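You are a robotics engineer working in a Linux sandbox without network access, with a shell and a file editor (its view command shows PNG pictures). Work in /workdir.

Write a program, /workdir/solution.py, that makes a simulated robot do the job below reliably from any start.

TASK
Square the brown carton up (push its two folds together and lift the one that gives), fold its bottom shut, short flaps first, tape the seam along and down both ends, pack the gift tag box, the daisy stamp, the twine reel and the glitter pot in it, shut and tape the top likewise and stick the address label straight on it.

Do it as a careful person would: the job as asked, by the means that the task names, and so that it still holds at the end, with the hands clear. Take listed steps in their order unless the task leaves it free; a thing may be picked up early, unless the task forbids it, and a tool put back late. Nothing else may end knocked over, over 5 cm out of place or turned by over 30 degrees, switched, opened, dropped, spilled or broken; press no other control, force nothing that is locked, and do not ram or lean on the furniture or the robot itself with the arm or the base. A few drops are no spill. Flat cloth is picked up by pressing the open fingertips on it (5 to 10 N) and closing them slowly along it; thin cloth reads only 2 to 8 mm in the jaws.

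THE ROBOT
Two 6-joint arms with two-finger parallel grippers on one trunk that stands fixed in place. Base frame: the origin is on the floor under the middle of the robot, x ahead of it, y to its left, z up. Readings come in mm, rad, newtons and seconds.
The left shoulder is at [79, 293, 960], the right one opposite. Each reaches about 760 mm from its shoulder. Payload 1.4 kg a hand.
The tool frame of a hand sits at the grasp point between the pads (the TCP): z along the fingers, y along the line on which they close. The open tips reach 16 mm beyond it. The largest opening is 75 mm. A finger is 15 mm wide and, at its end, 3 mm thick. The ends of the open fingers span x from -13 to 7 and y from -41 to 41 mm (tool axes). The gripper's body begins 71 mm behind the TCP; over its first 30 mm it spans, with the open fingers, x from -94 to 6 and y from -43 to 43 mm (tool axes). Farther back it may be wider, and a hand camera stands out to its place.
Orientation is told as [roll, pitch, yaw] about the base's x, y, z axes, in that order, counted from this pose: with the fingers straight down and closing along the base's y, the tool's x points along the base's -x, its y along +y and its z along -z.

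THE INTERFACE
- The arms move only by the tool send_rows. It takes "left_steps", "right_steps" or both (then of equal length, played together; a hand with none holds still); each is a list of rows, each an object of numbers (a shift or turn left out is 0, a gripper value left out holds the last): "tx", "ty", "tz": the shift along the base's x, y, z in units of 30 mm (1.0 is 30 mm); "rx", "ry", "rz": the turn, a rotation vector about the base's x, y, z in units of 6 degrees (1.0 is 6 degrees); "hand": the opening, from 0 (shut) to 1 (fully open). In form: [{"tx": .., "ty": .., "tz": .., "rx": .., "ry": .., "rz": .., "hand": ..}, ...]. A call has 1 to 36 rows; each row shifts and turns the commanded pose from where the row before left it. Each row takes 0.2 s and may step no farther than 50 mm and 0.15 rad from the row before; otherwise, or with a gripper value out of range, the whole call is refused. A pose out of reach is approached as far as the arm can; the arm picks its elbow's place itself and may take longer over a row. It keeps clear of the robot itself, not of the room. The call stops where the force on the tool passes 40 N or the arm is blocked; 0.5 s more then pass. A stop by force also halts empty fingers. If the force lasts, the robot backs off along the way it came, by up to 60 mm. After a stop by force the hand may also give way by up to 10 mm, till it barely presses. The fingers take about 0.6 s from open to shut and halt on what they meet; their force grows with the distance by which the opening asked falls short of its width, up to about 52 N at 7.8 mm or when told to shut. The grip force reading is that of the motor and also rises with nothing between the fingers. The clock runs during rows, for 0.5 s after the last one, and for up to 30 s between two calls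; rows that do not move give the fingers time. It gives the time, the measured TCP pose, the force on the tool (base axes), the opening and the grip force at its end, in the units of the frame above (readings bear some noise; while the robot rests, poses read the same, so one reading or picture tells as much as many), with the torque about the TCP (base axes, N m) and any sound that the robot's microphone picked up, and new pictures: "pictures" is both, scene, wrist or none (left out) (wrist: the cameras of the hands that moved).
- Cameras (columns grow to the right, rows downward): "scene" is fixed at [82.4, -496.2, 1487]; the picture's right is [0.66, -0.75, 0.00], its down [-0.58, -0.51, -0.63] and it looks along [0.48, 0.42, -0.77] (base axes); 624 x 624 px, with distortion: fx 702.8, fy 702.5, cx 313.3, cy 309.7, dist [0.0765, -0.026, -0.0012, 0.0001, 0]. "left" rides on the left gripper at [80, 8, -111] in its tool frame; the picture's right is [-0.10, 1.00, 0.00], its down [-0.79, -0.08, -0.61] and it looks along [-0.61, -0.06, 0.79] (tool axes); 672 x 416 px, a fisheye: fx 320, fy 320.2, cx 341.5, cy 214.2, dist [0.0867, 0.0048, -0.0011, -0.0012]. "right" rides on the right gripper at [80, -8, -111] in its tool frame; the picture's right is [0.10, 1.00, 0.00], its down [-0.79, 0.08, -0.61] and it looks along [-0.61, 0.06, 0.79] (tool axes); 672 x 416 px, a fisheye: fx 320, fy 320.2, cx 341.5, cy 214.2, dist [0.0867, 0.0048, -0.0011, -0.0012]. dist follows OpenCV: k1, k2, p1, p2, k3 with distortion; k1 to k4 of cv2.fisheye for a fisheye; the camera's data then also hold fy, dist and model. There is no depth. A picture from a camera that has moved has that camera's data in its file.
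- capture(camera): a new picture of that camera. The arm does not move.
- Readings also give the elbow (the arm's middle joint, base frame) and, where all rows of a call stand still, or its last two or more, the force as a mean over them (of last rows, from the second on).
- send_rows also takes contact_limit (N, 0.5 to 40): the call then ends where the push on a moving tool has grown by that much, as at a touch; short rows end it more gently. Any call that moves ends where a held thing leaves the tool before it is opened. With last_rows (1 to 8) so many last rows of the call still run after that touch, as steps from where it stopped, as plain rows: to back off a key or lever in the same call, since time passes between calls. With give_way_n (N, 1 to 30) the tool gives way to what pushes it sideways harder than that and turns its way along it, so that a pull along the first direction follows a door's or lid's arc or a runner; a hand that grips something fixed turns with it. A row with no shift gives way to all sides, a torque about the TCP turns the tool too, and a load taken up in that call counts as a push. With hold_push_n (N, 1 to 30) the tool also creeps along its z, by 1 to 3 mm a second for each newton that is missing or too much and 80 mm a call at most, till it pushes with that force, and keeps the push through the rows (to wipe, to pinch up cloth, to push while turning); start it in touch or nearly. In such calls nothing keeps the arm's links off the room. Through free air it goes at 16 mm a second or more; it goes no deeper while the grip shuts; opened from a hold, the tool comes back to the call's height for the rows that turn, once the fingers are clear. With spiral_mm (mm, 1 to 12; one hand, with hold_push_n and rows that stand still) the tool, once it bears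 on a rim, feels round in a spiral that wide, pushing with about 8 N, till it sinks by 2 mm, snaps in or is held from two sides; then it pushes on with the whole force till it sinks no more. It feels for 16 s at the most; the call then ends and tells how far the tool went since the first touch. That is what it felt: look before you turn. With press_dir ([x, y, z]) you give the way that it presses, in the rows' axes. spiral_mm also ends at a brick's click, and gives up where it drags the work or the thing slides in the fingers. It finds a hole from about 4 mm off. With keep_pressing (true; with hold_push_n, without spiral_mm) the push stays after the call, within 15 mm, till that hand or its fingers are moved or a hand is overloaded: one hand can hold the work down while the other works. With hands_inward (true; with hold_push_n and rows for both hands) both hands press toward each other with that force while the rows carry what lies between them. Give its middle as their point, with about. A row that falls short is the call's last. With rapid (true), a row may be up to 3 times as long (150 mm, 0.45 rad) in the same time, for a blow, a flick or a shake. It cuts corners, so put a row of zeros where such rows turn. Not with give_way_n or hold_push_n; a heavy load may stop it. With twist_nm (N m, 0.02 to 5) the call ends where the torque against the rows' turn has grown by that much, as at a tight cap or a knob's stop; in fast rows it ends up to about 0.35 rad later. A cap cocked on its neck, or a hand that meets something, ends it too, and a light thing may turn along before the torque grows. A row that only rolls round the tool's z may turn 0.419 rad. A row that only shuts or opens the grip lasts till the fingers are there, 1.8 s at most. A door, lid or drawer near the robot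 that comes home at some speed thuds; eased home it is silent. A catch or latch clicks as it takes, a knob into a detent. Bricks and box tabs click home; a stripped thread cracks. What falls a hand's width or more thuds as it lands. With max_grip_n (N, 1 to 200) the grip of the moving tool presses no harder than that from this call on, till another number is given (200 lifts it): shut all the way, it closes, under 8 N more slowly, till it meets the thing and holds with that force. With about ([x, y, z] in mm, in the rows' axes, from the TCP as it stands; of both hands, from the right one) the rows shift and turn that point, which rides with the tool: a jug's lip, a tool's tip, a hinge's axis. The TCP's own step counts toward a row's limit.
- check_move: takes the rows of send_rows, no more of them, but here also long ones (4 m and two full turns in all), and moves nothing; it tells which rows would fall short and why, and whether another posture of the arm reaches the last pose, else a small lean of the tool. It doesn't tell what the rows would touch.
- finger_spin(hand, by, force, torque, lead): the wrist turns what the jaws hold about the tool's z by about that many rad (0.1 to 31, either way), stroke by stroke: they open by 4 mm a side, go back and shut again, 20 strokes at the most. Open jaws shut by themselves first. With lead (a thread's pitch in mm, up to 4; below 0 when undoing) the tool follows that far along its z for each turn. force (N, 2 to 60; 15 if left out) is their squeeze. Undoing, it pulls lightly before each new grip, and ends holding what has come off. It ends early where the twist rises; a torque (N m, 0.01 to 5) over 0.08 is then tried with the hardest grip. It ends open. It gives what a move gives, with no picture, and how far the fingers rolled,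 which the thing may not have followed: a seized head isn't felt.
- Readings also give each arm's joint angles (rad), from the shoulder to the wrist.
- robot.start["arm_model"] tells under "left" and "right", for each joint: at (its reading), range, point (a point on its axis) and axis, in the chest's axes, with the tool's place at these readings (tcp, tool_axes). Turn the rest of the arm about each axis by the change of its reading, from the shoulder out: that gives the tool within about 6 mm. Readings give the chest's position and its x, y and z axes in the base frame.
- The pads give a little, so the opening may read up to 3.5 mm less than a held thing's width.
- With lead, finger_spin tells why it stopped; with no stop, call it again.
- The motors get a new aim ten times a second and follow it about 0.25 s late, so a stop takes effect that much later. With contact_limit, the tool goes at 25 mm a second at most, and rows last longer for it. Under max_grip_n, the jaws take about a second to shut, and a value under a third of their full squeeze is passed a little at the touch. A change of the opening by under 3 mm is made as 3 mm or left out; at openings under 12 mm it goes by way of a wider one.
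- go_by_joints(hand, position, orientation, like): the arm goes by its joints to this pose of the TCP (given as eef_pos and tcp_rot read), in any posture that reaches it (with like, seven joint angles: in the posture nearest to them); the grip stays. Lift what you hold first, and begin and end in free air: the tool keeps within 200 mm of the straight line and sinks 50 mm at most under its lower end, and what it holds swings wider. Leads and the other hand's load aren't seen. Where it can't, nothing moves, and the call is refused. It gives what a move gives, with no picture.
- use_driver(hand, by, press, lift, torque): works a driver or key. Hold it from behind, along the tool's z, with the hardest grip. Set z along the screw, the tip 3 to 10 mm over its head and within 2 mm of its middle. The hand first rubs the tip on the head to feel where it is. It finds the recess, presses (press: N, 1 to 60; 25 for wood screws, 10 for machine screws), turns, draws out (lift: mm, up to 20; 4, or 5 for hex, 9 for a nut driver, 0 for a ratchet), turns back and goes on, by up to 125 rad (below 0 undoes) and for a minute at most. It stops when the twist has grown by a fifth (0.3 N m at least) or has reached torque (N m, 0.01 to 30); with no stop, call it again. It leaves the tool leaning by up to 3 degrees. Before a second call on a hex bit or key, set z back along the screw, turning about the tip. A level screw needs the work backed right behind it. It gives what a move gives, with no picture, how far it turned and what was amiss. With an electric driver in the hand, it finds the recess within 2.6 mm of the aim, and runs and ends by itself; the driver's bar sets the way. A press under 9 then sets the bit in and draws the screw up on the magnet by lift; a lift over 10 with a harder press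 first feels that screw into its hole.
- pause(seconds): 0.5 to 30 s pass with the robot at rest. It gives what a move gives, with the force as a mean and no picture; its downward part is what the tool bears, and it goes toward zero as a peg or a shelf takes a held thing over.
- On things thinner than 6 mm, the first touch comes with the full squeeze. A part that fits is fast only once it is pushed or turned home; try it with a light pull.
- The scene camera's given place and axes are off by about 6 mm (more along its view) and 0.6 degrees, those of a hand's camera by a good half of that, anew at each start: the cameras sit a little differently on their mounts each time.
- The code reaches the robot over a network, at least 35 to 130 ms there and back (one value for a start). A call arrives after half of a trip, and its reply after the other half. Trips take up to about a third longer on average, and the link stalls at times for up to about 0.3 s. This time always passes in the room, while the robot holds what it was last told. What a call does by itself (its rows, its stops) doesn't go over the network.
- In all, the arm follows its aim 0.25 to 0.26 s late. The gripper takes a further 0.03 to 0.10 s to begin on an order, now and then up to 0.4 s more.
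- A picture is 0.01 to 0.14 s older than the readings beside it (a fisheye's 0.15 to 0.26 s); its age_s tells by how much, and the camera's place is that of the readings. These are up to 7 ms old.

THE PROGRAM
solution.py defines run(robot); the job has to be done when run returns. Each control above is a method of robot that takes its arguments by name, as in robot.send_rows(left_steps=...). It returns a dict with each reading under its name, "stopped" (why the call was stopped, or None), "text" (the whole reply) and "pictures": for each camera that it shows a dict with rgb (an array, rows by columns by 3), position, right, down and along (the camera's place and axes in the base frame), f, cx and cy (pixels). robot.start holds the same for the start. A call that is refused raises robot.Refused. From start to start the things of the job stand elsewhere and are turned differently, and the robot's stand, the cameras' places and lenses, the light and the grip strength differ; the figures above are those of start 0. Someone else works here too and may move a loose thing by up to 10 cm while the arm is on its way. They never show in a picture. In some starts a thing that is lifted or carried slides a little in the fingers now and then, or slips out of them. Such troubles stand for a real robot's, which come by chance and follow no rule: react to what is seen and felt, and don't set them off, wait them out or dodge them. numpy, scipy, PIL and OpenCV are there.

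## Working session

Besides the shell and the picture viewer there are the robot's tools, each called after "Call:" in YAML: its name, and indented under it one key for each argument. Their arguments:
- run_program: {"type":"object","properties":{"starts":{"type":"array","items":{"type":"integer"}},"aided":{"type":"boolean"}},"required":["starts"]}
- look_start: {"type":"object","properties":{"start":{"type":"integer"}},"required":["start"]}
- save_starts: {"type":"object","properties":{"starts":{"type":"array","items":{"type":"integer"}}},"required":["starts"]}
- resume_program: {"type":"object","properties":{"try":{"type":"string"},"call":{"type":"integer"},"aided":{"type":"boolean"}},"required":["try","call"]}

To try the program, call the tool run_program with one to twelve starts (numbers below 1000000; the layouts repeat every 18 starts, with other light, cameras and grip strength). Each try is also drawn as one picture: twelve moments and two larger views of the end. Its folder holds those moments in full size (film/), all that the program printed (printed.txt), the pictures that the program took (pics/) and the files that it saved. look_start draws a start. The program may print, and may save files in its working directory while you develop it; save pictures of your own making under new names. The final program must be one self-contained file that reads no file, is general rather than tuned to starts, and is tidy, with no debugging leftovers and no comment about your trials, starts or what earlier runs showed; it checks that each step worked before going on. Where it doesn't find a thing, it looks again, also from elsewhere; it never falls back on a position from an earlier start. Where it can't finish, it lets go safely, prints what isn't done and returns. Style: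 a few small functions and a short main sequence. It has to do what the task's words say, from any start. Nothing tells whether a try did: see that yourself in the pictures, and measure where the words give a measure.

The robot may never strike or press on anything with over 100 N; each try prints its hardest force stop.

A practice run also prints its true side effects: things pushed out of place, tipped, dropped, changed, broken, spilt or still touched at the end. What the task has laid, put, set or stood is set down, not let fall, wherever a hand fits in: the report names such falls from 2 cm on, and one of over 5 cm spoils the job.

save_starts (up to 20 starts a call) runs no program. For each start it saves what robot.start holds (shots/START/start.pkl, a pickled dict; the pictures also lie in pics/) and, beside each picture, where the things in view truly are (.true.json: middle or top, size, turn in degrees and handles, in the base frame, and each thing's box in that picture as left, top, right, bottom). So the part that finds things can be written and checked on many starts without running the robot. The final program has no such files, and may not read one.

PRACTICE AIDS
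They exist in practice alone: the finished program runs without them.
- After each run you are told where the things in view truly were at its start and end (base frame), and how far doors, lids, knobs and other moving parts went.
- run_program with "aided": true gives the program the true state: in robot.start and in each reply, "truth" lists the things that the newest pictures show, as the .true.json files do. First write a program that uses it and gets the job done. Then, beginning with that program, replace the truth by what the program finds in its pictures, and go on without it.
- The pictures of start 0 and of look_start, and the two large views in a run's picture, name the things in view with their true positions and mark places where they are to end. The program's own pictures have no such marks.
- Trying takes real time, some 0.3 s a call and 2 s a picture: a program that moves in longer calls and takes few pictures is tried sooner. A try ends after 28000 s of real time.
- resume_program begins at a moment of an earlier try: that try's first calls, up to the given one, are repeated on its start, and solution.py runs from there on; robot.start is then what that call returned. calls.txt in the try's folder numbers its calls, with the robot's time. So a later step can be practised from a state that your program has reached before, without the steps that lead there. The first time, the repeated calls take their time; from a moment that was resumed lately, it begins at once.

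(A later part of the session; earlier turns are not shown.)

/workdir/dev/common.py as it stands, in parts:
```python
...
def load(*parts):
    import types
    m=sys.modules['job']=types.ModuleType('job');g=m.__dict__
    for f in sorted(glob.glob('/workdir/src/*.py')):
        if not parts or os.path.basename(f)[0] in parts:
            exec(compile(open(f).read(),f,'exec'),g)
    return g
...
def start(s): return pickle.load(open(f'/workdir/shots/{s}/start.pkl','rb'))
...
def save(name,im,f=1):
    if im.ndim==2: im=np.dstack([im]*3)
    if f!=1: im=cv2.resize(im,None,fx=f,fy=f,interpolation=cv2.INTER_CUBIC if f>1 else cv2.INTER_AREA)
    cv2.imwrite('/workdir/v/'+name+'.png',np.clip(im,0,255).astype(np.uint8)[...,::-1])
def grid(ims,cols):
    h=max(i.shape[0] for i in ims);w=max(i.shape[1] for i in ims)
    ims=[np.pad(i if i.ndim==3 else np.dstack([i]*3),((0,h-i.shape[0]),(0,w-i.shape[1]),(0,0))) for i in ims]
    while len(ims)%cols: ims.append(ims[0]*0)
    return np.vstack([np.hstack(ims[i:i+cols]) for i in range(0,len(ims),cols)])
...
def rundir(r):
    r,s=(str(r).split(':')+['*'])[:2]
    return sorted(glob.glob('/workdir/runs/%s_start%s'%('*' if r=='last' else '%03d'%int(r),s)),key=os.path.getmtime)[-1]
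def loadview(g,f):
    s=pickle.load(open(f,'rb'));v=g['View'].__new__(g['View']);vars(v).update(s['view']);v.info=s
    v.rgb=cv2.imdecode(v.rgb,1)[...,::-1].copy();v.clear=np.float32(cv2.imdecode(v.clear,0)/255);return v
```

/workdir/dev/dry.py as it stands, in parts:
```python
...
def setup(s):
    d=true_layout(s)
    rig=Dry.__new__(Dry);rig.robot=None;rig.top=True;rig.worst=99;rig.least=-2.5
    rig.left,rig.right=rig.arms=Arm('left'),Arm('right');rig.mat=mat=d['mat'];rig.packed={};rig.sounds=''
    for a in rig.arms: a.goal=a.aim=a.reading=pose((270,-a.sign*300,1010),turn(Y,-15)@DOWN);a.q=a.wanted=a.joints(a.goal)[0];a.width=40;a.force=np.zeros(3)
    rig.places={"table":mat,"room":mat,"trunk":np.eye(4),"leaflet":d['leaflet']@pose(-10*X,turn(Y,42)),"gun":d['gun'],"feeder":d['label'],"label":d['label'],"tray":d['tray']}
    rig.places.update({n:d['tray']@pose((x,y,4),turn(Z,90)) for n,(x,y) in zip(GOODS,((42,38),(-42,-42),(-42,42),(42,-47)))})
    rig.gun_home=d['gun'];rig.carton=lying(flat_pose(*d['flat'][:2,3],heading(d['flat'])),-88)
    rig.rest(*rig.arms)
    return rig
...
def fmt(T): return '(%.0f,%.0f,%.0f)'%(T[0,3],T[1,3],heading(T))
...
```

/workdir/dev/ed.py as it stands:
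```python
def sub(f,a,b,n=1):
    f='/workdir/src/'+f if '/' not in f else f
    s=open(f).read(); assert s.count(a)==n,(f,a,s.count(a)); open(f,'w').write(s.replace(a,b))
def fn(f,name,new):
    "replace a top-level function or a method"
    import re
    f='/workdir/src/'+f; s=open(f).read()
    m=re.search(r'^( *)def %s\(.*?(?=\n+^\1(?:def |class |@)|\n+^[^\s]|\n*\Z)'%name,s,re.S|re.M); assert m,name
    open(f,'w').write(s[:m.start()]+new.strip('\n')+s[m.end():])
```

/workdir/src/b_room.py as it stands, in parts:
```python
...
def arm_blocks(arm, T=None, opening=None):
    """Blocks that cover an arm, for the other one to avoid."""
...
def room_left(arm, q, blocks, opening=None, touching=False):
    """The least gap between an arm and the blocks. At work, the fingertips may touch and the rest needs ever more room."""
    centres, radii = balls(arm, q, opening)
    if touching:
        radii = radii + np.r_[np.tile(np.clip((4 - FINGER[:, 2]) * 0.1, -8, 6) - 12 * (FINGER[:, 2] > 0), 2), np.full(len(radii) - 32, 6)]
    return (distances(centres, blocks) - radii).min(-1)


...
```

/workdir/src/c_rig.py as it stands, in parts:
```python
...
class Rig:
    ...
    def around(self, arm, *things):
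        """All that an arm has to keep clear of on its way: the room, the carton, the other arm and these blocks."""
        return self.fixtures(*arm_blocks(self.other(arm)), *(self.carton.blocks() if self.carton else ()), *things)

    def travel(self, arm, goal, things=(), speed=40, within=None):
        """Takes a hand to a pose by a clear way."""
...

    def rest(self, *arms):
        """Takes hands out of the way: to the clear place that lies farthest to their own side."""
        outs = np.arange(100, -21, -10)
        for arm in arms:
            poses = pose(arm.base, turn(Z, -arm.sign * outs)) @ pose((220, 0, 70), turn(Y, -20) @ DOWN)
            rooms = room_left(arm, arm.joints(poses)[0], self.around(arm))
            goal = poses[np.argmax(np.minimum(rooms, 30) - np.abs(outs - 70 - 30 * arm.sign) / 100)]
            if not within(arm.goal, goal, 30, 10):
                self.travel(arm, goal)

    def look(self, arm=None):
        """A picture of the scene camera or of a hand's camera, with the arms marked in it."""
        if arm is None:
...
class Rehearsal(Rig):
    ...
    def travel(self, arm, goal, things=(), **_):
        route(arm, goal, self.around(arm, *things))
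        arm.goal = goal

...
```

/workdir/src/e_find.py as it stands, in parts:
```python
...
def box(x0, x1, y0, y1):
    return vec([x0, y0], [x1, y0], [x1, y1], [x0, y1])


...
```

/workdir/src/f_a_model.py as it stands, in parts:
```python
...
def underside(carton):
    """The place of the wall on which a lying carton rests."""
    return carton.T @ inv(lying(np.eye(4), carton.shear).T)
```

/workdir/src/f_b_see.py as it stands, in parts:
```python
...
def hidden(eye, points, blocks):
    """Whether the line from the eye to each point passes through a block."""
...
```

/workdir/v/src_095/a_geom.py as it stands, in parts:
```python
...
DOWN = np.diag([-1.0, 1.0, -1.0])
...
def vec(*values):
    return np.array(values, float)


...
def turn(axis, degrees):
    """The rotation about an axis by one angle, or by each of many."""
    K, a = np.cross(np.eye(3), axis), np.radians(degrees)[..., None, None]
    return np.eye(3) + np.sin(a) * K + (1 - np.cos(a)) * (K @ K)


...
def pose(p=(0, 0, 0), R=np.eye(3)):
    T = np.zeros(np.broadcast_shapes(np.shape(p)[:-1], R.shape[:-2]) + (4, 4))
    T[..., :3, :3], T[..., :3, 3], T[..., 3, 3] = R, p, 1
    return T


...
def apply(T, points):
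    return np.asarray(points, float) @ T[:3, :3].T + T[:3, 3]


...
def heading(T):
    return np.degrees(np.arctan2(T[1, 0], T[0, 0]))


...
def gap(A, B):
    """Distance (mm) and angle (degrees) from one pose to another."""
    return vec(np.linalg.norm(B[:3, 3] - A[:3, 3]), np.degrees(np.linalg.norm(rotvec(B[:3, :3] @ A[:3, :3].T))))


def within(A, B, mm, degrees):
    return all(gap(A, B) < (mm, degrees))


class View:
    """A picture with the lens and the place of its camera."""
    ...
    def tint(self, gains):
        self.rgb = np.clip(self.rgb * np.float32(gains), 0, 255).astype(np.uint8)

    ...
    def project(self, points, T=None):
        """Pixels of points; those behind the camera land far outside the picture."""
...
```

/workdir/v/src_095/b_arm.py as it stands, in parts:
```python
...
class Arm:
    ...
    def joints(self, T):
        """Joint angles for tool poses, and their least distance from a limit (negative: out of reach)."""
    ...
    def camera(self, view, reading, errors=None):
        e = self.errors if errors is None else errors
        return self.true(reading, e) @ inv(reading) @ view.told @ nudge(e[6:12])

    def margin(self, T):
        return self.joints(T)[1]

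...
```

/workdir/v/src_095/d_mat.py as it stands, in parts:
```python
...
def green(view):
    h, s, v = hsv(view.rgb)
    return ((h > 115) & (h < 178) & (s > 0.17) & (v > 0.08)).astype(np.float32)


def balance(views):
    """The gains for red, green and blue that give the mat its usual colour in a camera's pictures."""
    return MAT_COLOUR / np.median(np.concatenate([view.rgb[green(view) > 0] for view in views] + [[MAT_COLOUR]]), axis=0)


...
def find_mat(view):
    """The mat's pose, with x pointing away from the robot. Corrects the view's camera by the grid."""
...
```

View /workdir/v/a.png

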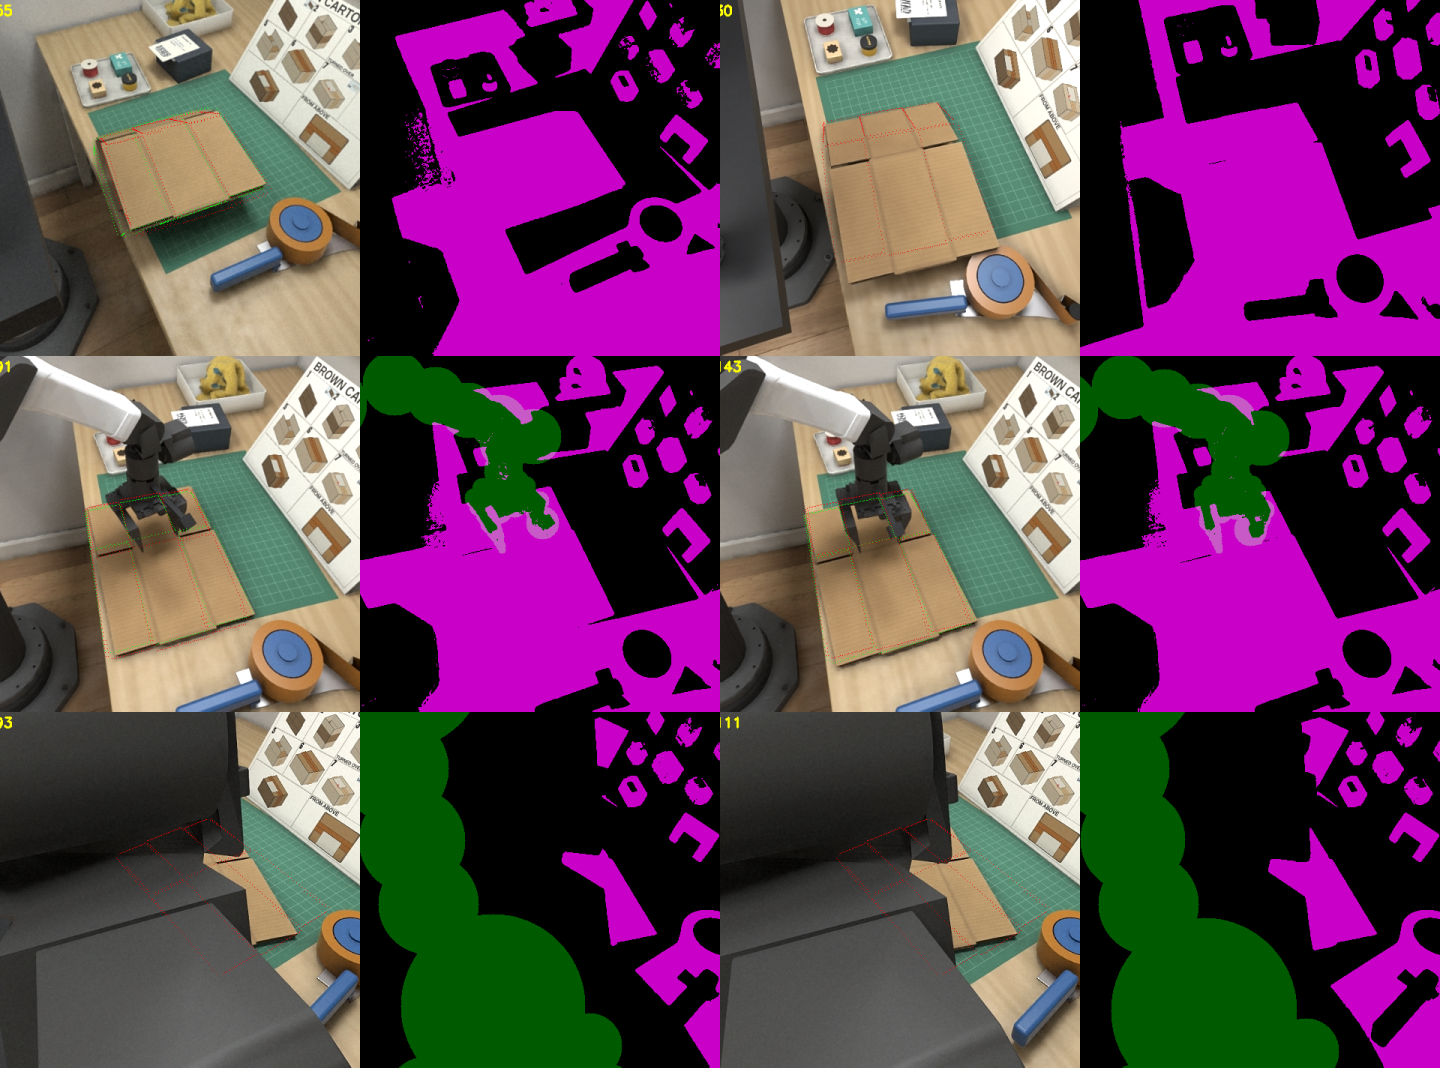

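```bash
cd /workdir; sed -n '119,124p;93,98p' runs/096_start7/trace.txt | cut -c1-250; sed -n '1,16p' runs/096_start4/trace.txt | cut -c1-120 | head -8; python3 - <<'EOF'
import pickle,glob,numpy as np
for s in range(18):
    d=pickle.load(open(f'/workdir/shots/{s}/start.pkl','rb'));p=d['pictures']['scene']
    print(s,np.round(p['position']),round(p['f']),np.round(p['along'],2),end=' | ')
EOF
sed -n '1,104p' src/d_mat.py; cat src/e_cal.py | sed -n '30,70p'
```

```text
93 t=128.8 send_rows [('left_steps', 4), ('right_steps', 4)] erect/open_up/move stopped=None L [462.8, -6.7, 757.0] F[1.0, 0.9, 1.9] w0.0 R [414.9, -389.1, 757.8] F[-2.9, -0.1, 1.9] w0.0 
94 t=129.7 send_rows [('left_steps', 1), ('right_steps', 1)] erect/open_up/move stopped=None L [462.4, -6.7, 756.9] F[3.4, -0.3, 1.0] w0.0 R [414.5, -388.8, 755.7] F[-5.7, 0.8, 3.8] w0.0 
95 t=130.5 send_rows [('left_steps', 1), ('right_steps', 1)] erect/open_up/move stopped=None L [462.6, -6.6, 757.1] F[5.5, -1.2, 0.8] w0.0 R [414.5, -388.8, 755.6] F[-2.4, -0.2, 6.4] w0.0 
96 t=131.3 send_rows [('left_steps', 1), ('right_steps', 1)] erect/open_up/move stopped=None L [462.4, -6.7, 756.9] F[3.5, -1.4, 1.4] w0.0 R [414.6, -388.9, 755.6] F[-1.4, -1.0, 6.6] w0.0 
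97 t=132.7 send_rows [('left_steps', 3)] erect/open_up stopped=None L [460.5, -8.2, 755.8] F[-2.1, 10.5, 13.5] w0.0 
98 t=134.5 send_rows [('left_steps', 6), ('right_steps', 6)] erect/open_up/advance stopped=None L [457.3, -17.6, 756.9] F[-2.6, 18.4, 10.9] w0.0 R [417.3, -379.8, 756.0] F[3.1, -13.4, 0.1] w0.0 
119 t=200.7 send_rows [('left_steps', 4), ('right_steps', 4)] erect/open_up/move stopped=None L [463.6, -2.5, 756.6] F[-0.6, 1.5, 2.6] w0.0 R [426.2, -384.8, 757.0] F[0.2, 0.9, 2.7] w0.0 
120 t=201.5 send_rows [('left_steps', 1), ('right_steps', 1)] erect/open_up/move stopped=None L [463.8, -2.5, 756.7] F[-3.9, 1.5, 0.4] w0.0 R [425.2, -386.4, 755.6] F[-2.1, 2.0, 5.2] w0.0 
121 t=202.3 send_rows [('left_steps', 1), ('right_steps', 1)] erect/open_up/move stopped=None L [464.5, -2.0, 756.7] F[-1.4, 1.5, 0.9] w0.0 R [425.6, -385.1, 755.4] F[-2.3, 0.0, 5.4] w0.0 
122 t=203.1 send_rows [('left_steps', 1), ('right_steps', 1)] erect/open_up/move stopped=None L [463.5, -2.6, 756.5] F[-4.4, 2.3, 2.2] w0.0 R [425.1, -386.3, 755.6] F[-1.1, 1.4, 5.7] w0.0 
123 t=204.3 send_rows [('left_steps', 3)] erect/open_up stopped=None L [462.1, -4.1, 755.6] F[-3.2, 9.1, 11.9] w0.0 
124 t=205.8 send_rows [('left_steps', 6), ('right_steps', 6)] erect/open_up/advance stopped=stopped in row 5 (left hand): the force on the tool passed its limit at 40 N (the readings are from after the stop); the commanded pose is now the measured on
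1 t=1.4 send_rows [('left_steps', 4), ('right_steps', 4)] calibrate/park/move stopped=None L [269.7, 299.1, 1013.0] F[2.
2 t=1.4 capture [('camera', 'scene')] calibrate/look stopped=None  
3 t=1.4 capture [('camera', 'scene')] troubled/snap/look stopped=None  
4 t=3.0 send_rows [('left_steps', 3), ('max_grip_n', 200)] withdraw/grip stopped=None L [269.6, 299.2, 1013.0] F[2.2, -1
5 t=4.2 send_rows [('right_steps', 3), ('max_grip_n', 200)] withdraw/grip stopped=None R [271.4, -300.6, 1012.4] F[1.7, 
6 t=5.0 send_rows [('left_steps', 1), ('right_steps', 1)] calibrate/park/move stopped=None L [272.9, 299.9, 1009.7] F[-2
7 t=5.0 capture [('camera', 'scene')] calibrate/look stopped=None  
8 t=5.0 capture [('camera', 'scene')] troubled/snap/look stopped=None  
0 [  82. -496. 1487.] 703 [ 0.48  0.42 -0.77] | 1 [  48. -677. 1372.] 591 [ 0.38  0.67 -0.63] | 2 [  65. -610. 1422.] 567 [ 0.37  0.63 -0.69] | 3 [ 341. -744. 1377.] 557 [ 0.19  0.75 -0.64] | 4 [ 184. -629. 1453.] 554 [ 0.39  0.58 -0.72] | 5 [ 808. -324. 1477.] 539 [-0.3   0.6  -0.74] | 6 [ 250. -763. 1332.] 556 [ 0.19  0.79 -0.58] | 7 [ 213. -720. 1438.] 546 [ 0.32  0.63 -0.71] | 8 [  61. -765. 1313.] 630 [ 0.45  0.69 -0.57] | 9 [ 289. -563. 1547.] 592 [ 0.15  0.51 -0.85] | 10 [  30. -711. 1383.] 547 [ 0.33  0.7  -0.63] | 11 [ 370. -710. 1437.] 546 [ 0.19  0.71 -0.68] | 12 [ -12. -587. 1315.] 561 [ 0.45  0.67 -0.59] | 13 [ 703. -372. 1407.] 578 [-0.29  0.64 -0.71] | 14 [ 728. -275. 1512.] 668 [-0.17  0.61 -0.77] | 15 [ 118. -588. 1487.] 700 [ 0.48  0.45 -0.76] | 16 [ 227. -686. 1480.] 566 [ 0.22  0.61 -0.76] | 17 [ 208. -623. 1533.] 670 [ 0.32  0.51 -0.8 ] | 

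# ---------------------------------------------------------------- the cutting mat as a measuring target

MAT = vec(200, 230)
GRID = 20.0
MAT_COLOUR = vec(83, 130, 108)


def hsv(rgb):
    """Hue in degrees, saturation and value from 0 to 1."""
    return cv2.split(cv2.cvtColor(cv2.GaussianBlur(rgb, (3, 3), 0).astype(np.float32) / 255, cv2.COLOR_RGB2HSV))


def green(view):
    h, s, v = hsv(view.rgb)
    return ((h > 115) & (h < 178) & (s > 0.17) & (v > 0.08)).astype(np.float32)


def balance(views):
    """The gains for red, green and blue that give the mat its usual colour in a camera's pictures."""
    return MAT_COLOUR / np.median(np.concatenate([view.rgb[green(view) > 0] for view in views] + [[MAT_COLOUR]]), axis=0)


def grid_marks(view, mat, reach):
    """Where the mat's lines show: points on them, their normals, and the pixels at which they were found."""
    nx, ny = np.round(MAT / GRID - 1, 1)
    xs, ys = GRID * np.arange(-nx, nx + 0.1), GRID * np.arange(-ny, ny + 0.1)
    points = [(x, y + GRID / 2, 0) for x in xs for y in ys[:-1]]
    normals = [X] * len(points)
    points += [(x + GRID / 2, y, 0) for x in xs[:-1] for y in ys]
    normals += [Y] * (len(points) - len(normals))
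    points, normals = np.array(points), np.array(normals)
    across = np.arange(-reach - 3, reach + 3.01, 0.5)
    along = np.cross(Z, normals)[:, None, None] * np.linspace(-6, 6, 9)[:, None]
    patch = apply(mat, points[:, None, None] + normals[:, None, None] * across[:, None, None] + along)
    clear = view.sample(green(view), patch).mean((1, 2)) > 0.97
    light = np.log(view.sample(view.rgb.astype(np.float32).sum(2), patch).mean(2) + 1)
    light = cv2.GaussianBlur(light, (0, 0), 1.2, sigmaY=0.01)
    ridge = light[:, 6:-6] - (light[:, :-12] + light[:, 12:]) / 2
    top = np.clip(ridge.argmax(1), 1, ridge.shape[1] - 2)
    a, b, c = (ridge[np.arange(len(top)), top + k] for k in (-1, 0, 1))
    offset = across[6:-6][top] + 0.25 * (a - c) / np.minimum(a - 2 * b + c, -1e-6)
    found, beside = (view.project(apply(mat, points + normals * (offset[:, None] + k))) for k in (0, GRID))
    good = clear & (b > 0.02) & (b >= a) & (b >= c) & (np.linalg.norm(found - beside, axis=1) > 7)
    return apply(mat, points[good]), normals[good] @ mat[:3, :3].T, found[good]


def line_errors(view, T, points, normals, pixels):
    """Pixel distances of found marks from the lines on which they belong."""
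    at = view.project(points, T)
    tangent = unit(view.project(points + np.cross(Z, normals), T) - at + 1e-9)
    return (pixels - at)[:, 0] * tangent[:, 1] - (pixels - at)[:, 1] * tangent[:, 0]


def lock_on_grid(view, mat, reaches=(7, 4, 3)):
    """Moves the view's camera till the grid fits. Returns the marks that fit."""
    for reach in reaches:
        marks = grid_marks(view, mat, reach)
        if len(marks[0]) < 25:
            return None

        def errors(six):
            return np.r_[line_errors(view, view.T @ nudge(six), *marks), six[:3] / 40, six[3:] * 10]

        fit = least_squares(errors, np.zeros(6), loss="cauchy", f_scale=reach / 6, x_scale=[1, 1, 1, 0.003, 0.003, 0.003])
        view.T = view.T @ nudge(fit.x)
    good = np.abs(fit.fun[:-6]) < 1.0
    return [part[good] for part in marks] if good.sum() >= 25 and good.mean() > 0.7 else None


def find_mat(view):
    """The mat's pose, with x pointing away from the robot. Corrects the view's camera by the grid."""
    xs, ys = np.arange(0, 1100, 2.0), np.arange(-700, 800, 2.0)
    seen = view.rectify(green(view), pose((0, 0, TABLE)), xs, ys) > 0.5
    seen = cv2.morphologyEx(seen.astype(np.uint8), cv2.MORPH_OPEN, np.ones((3, 3)))
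    rows, cols = np.nonzero(seen)
    if len(rows) < 3000:
        return None
    points = np.column_stack([xs[cols], ys[rows]])[::3]
    best = 0, None
    for degrees in np.arange(-70, 70, 0.5):
        R = turn(Z, degrees)[:2, :2]
        score, middle = 0, []
        for values, half in zip((points @ R).T, MAT.astype(int)):
            counts = np.bincount((values + 1500).astype(int), minlength=3000).astype(float)
            rise = np.convolve(counts, np.r_[np.ones(6), -2 * np.ones(6)], "same")
            fall = np.convolve(counts, np.r_[-2 * np.ones(6), np.ones(6)], "same")
            both = rise[:-2 * half] + fall[2 * half:]
            score += both.max()
            middle.append(both.argmax() + half - 1500)
        if score > best[0]:
            best = score, flat_pose(*R @ middle, degrees)
    mat = best[1]
    if not lock_on_grid(view, mat):
        return None
    slip = view.told @ inv(view.T)
    yaw = flat_pose(0, 0, heading(slip), 0)
    moved = np.mean([apply(slip, p) - apply(yaw, p) for p in (mat[:3, 3], view.T[:3, 3])], axis=0)
    back = pose(moved * (1, 1, 0), yaw[:3, :3])
    view.T = back @ view.T
    return back @ mat


    x = np.zeros(len(SPREAD))
    for loss in ("soft_l1", "linear"):
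        x = least_squares(lambda x: np.r_[misses(x).ravel(), x], x, loss=loss, max_nfev=25).x
        note(np.linalg.norm(misses(x), axis=1))
        shots = [shot for shot, miss in zip(shots, misses(x)) if np.linalg.norm(miss) < 7]
    arm.errors = x * SPREAD
    return len(shots)


def calibrate(rig):
    """Measures the scene camera and both arms against the mat."""
    rig.park(*rig.arms)
    rig.gains = 1
    scene = rig.look()
    rig.gains = balance([scene])
    scene.tint(rig.gains)
    rig.mat = find_mat(scene)
    rig.expect(rig.mat is not None, "the cutting mat was not found")
    rig.scene_camera = scene.T
    chart = mat_map(scene, rig.mat)
    for arm in rig.arms:
        arm.gains = 1
        mount = inv(arm.reading) @ rig.look(arm).told
        shots = []
        for T in survey_poses(rig, arm, mount):
            rig.move({arm: T}, speed=45)
            shots.append((rig.look(arm), arm.reading))
        arm.gains = balance([view for view, _ in shots])
        for view, _ in shots:
            view.tint(arm.gains)
        agree = fit_arm(arm, shots, rig.mat, chart)
        note(arm.side, len(shots), agree, np.degrees(arm.errors[:6]), arm.errors[6:9], arm.errors[12:15])
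        rig.expect(agree >= 4, f"the {arm.side} arm could not be measured against the mat")
        rig.park(arm)
```

```bash
cd /workdir/dev; grep -o "^124.*" ../runs/096_start7/trace.txt | cut -c250-600; cat > t71.py <<'EOF'
from common import *
g=load();globals().update({k:v for k,v in g.items() if k[:2]!='__'});ims=[]
v=loadview(g,glob.glob(rundir('96:4')+'/v_0003*')[0])
print(balance([v]))
lock=g['lock_on_grid']
def lk(view,mat,*a):
    im=view.rgb.copy()
    cv2.polylines(im,[np.int32(view.project(apply(mat,np.c_[box(-200,200,-230,230),np.zeros(4)])))],True,(255,0,0),1)
    ims.append(im);print(mat[:2,3],heading(mat));return lock(view,mat,*a)
g['lock_on_grid']=lk
print(find_mat(v));ims.append(np.dstack([green(v)*255]*3).astype(np.uint8))
save('a',grid(ims,2))
EOF
python3 t71.py
```

```text
ne L [462.1, -8.7, 759.4] F[2.1, 0.3, 0.7] w0.0 R [426.9, -383.6, 756.3] F[-0.1, -1.1, 0.1] w0.0 stops so far: 1, the hardest at 40 N | stopped in row 5 (left hand): the force on the tool passed its limit at 40 N (the readings are from after the stop); the commanded pose is now the measured one
[1. 1. 1.]
[ 607.32 -195.31] -0.5
[[   1.      0.01    0.    596.32]
 [  -0.01    1.      0.   -201.43]
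 [   0.      0.      1.    740.  ]
 [   0.      0.      0.      1.  ]]
```

View /workdir/v/a.png

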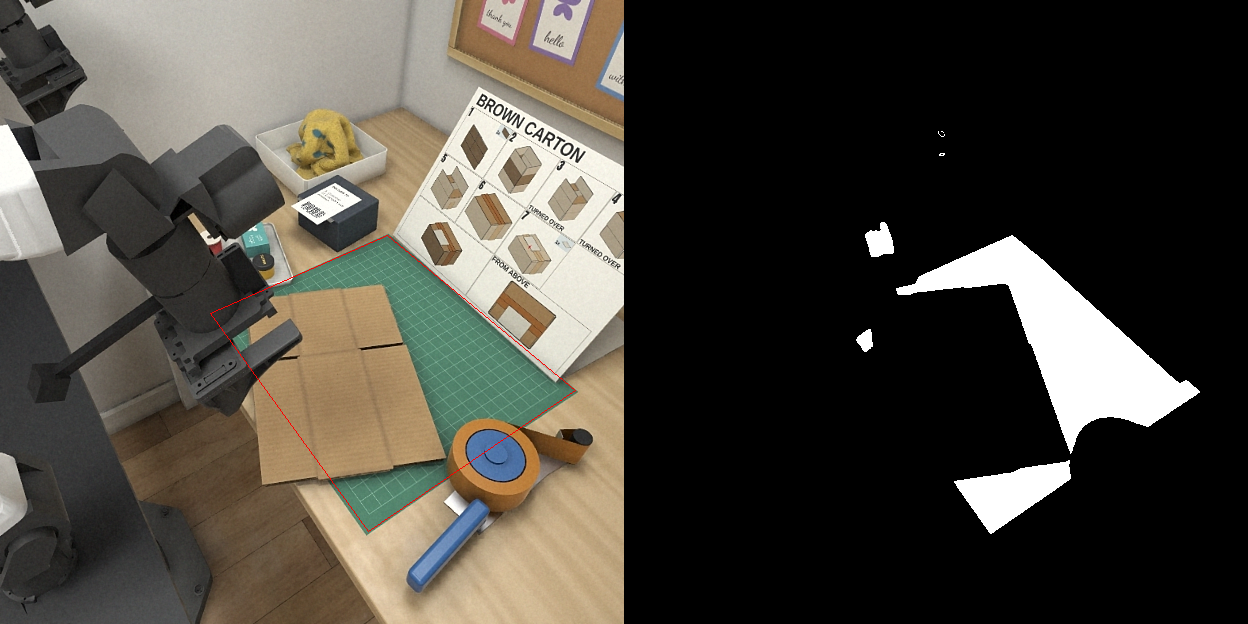

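```bash
cd /workdir/dev; ls ../runs/096_start4/pics | head -20; grep -n "def " common.py; cat > t71.py <<'EOF'
from common import *
import json
g=load();globals().update({k:v for k,v in g.items() if k[:2]!='__'});ims=[]
lock=g['lock_on_grid'];gm=g['grid_marks']
def lk(view,mat,*a):
    print(mat[:2,3],heading(mat));return lock(view,mat,*a)
def gm2(*a):
    r=gm(*a);print('   marks',len(r[0]));return r
g['lock_on_grid']=lk;g['grid_marks']=gm2
for f in sorted(glob.glob(rundir('96:4')+'/pics/*scene.png')):
    p=json.load(open(f[:-4]+'.json'));p['rgb']=cv2.imread(f)[...,::-1].copy()
    v=View(p);b=balance([v]);v.tint(b);print(f,b);m=find_mat(v);print(m is not None)
EOF
python3 t71.py
```

```text
000_left.json
000_left.png
000_right.json
000_right.png
000_scene.json
000_scene.png
002_scene.json
002_scene.png
003_scene.json
003_scene.png
007_scene.json
007_scene.png
008_scene.json
008_scene.png
012_scene.json
012_scene.png
013_scene.json
013_scene.png
3:def load(*parts):
11:def start(s): return pickle.load(open(f'/workdir/shots/{s}/start.pkl','rb'))
12:def truth(s):
17:def pic(path):
19:def save(name,im,f=1):
23:def grid(ims,cols):
29:def lastrun(): return sorted(glob.glob('/workdir/runs/*'),key=os.path.getmtime)[-1]
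30:def snapview(View,run,k):
33:def rundir(r):
36:def loadview(g,f):
/workdir/runs/096_start4/pics/000_scene.png [1.   1.   0.99]
[ 605.32 -195.29] -0.5
   marks 317
   marks 333
   marks 336
True
/workdir/runs/096_start4/pics/002_scene.png [1.   1.   0.98]
[636.6  350.79] -3.5000000000000004
   marks 4
False
/workdir/runs/096_start4/pics/003_scene.png [1.   1.   0.98]
[ 607.32 -195.31] -0.5
   marks 310
   marks 323
   marks 326
True
/workdir/runs/096_start4/pics/007_scene.png [1.   1.   0.99]
[636.79 353.79] -3.5000000000000004
   marks 4
False
/workdir/runs/096_start4/pics/008_scene.png [1.   1.   0.98]
[636.66 351.79] -3.5000000000000004
   marks 4
False
/workdir/runs/096_start4/pics/012_scene.png [1.   1.   0.98]
[632.2  350.39] -3.0000000000000004
   marks 5
False
/workdir/runs/096_start4/pics/013_scene.png [1.   1.   0.98]
[ 612.71 -193.66] 0.5
   marks 270
   marks 324
   marks 327
True
```

```bash
cd /workdir; cat > /tmp/e6.py <<'EOF'
import sys; sys.path.insert(0,'/workdir/dev')
from ed import *
sub('d_mat.py','''            both = rise[:-2 * half] + fall[2 * half:]
''','''            both = rise[:-2 * half] + fall[2 * half:] + 0.1 * (counts.cumsum()[2 * half:] - counts.cumsum()[:-2 * half])
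''')
EOF
python3 /tmp/e6.py; cd dev; python3 t71.py | grep -c True; cat > t72.py <<'EOF'
from dry import *
outs=np.arange(140,-41,-15);print('    ',outs)
for s in range(18):
    d=start(s)['pictures']['scene'];eye=vec(*d['position']);v=View(d);v.tint(balance([v]));m=find_mat(v)
    rig=setup(s);P=apply(rig.mat,[(x,y,z) for x in (-230,-150,-70,10,90) for y in range(-380,381,40) for z in (0,170)])
    for arm in rig.arms[::-1]:
        poses=pose(arm.base, turn(Z, -arm.sign * outs)) @ pose((220, 0, 70), turn(Y, -20) @ DOWN)
        h=vec(*[hidden(eye,P,arm_blocks(arm,T)).mean()*100 for T in poses]).astype(int)
        if arm.sign>0 or h.max()>0: print('%2d'%s,arm.side[0],h,'' if m is not None and gap(m,rig.mat)[0]<8 else 'MAT?',end='  ')
    print()
EOF
python3 t72.py
```

```text
7
     [140 125 110  95  80  65  50  35  20   5 -10 -25 -40]
 0 r [ 3  0  0  0  1 27 59 72 69 62 50 37 20]   
 1 r [ 8  5  2 13 80 83 68 51 36 25 22 19 12]   
 2 r [12  7  2  0 77 97 92 77 61 50 41 36 27]   
 3 r [0 0 0 0 0 0 0 5 8 8 6 3 0]   
 4 r [ 0  0  0  0  0  0 34 47 40 31 20  9  2]   
 5 r [0 0 0 0 0 0 0 0 0 0 0 0 0]   
 6 r [ 0  0  0  0  0  1 26 35 31 22 12  9  5]   
 7 r [ 0  0  0  0  0  0 24 34 32 25 15  9  3]   
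 8 r [ 0  0  0  0 36 55 55 39 28 19 12  7  5]   
 9 r [ 0  0  0  0  0  0  4 22 39 42 33 20 11]   
10 r [15 12  9 34 79 79 64 45 29 24 21 19 21]   
11 r [0 0 0 0 0 0 0 0 1 2 0 0 0]   
12 r [ 22  16  67 100  98  82  62  42  30  26  27  31  27]   
13 r [0 0 0 0 0 0 0 0 0 0 0 0 0] MAT?  
14 r [0 0 0 0 0 0 0 0 0 0 0 0 0]   
15 r [ 0  0  0  0  0 20 53 65 60 46 31 17  8]   
16 r [ 0  0  0  0  0  2 29 45 45 32 23 14  7]   
17 r [ 0  0  0  0  0  1 23 47 53 42 28 18 10]   
```

```bash
cd /workdir/dev; cat > t72.py <<'EOF'
from dry import *
outs=np.arange(135,59,-15);print('    ',outs)
for s in (1,2,10,12,13):
    d=start(s)['pictures']['scene'];eye=vec(*d['position']);v=View(d);v.tint(balance([v]));m=find_mat(v)
    rig=setup(s);P=apply(rig.mat,[(x,y,z) for x in (-230,-150,-70,10,90) for y in range(-380,381,40) for z in (0,170)])
    arm=rig.right
    print(s,m is not None and gap(m,rig.mat),end=' ')
    for r,z,t in ((220,70,-20),(330,-60,-20),(200,-60,0),(400,-100,-30)):
        poses=pose(arm.base, turn(Z, -arm.sign * outs)) @ pose((r, 0, z), turn(Y, t) @ DOWN)
        h=vec(*[hidden(eye,P,arm_blocks(arm,T)).mean()*100 for T in poses]).astype(int)
        print(h,arm.margin(poses).min().round(2),end='  ')
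    print()
EOF
python3 t72.py
```

```text
     [135 120 105  90  75  60]
1 [0.01 0.  ] [ 6  4  1 46 83 81] 0.14  [ 0  0  0 18 72 93] 0.14  [ 2  1  0 14 58 90] 0.14  [ 0  0  0 16 68 90] 0.14  
2 [0.01 0.  ] [11  5  0 25 89 99] 0.14  [ 0  0  0  3 50 79] 0.14  [ 2  1  0  1 30 67] 0.14  [ 0  0  0  5 47 81] 0.14  
10 [0. 0.] [14 12  8 58 83 72] 0.14  [ 7  8  8 37 87 87] 0.14  [ 9  9  8 33 74 91] 0.14  [ 0  4  7 35 82 85] 0.14  
12 [0. 0.] [ 20  14 100 100  96  76] 0.14  [12 13 40 95 97 85] 0.14  [15 13 30 84 98 95] 0.14  [ 6 11 42 94 96 84] 0.14  
13 [36.93  0.59] [0 0 0 0 0 0] 0.14  [0 0 0 0 0 0] 0.14  [0 0 0 0 0 0] 0.14  [0 0 0 0 0 0] 0.14  
```

```bash
cd /workdir; cat > /tmp/e7.py <<'EOF'
import sys; sys.path.insert(0,'/workdir/dev')
from ed import *
fn('c_rig.py','rest','''    def rest(self, *arms):
        """Takes hands out of the way: to a clear place on their own side, where they hide the least from the scene camera."""
        outs = np.arange(125, -21, -5)
        watched = apply(self.mat, [*itertools.product(range(-230, 91, 80), range(-380, 381, 40), (0, 170))])
        for arm in arms:
            poses = pose(arm.base, turn(Z, -arm.sign * outs)) @ pose((220, 0, 70), turn(Y, -20) @ DOWN)
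            rooms = room_left(arm, arm.joints(poses)[0], self.around(arm))
            hides = vec(*[hidden(self.scene_camera[:3, 3], watched, arm_blocks(arm, T, 1)).mean() for T in poses])
            goal = poses[np.argmax(np.minimum(rooms, 30) - 30 * ndimage.maximum_filter1d(hides, 3) - np.abs(outs - 65 - 25 * arm.sign) / 50)]
            if not within(arm.goal, goal, 30, 10):
                self.travel(arm, goal)
''')
sub('../dev/dry.py' if 0 else '/workdir/dev/dry.py',"rig.packed={};","rig.scene_camera=pose(start(s)['pictures']['scene']['position']);rig.former=None;rig.packed={};")
EOF
python3 /tmp/e7.py; cd dev; cat > t73.py <<'EOF'
from dry import *
ims=[]
for s in (5,13,14):
    d=start(s)['pictures']['scene'];v=View(d);v.tint(balance([v]));m=find_mat(v);rig=setup(s);im=v.rgb.copy()
    for M,c in ((m,(255,0,0)),(rig.mat,(0,0,255))): cv2.polylines(im,[np.int32(v.project(apply(M,np.c_[box(-200,200,-230,230),np.zeros(4)])))],True,c,1)
    ims.append(im);print(s,fmt(m),fmt(rig.mat),{k:fmt(T) for k,T in rig.places.items() if k in('gun','tray','feeder')},fmt(underside(rig.carton)))
save('a',grid(ims,3),.75)
EOF
python3 t73.py
```

```text
5 (588,236,45) (588,236,45) {'gun': '(810,-30,48)', 'feeder': '(420,503,41)', 'tray': '(271,391,34)'} (495,226,31)
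13 (545,202,45) (573,178,46) {'gun': '(822,-10,49)', 'feeder': '(377,494,36)', 'tray': '(250,368,27)'} (469,180,55)
14 (593,234,45) (593,234,45) {'gun': '(806,-22,45)', 'feeder': '(431,517,45)', 'tray': '(276,390,45)'} (511,233,45)
```

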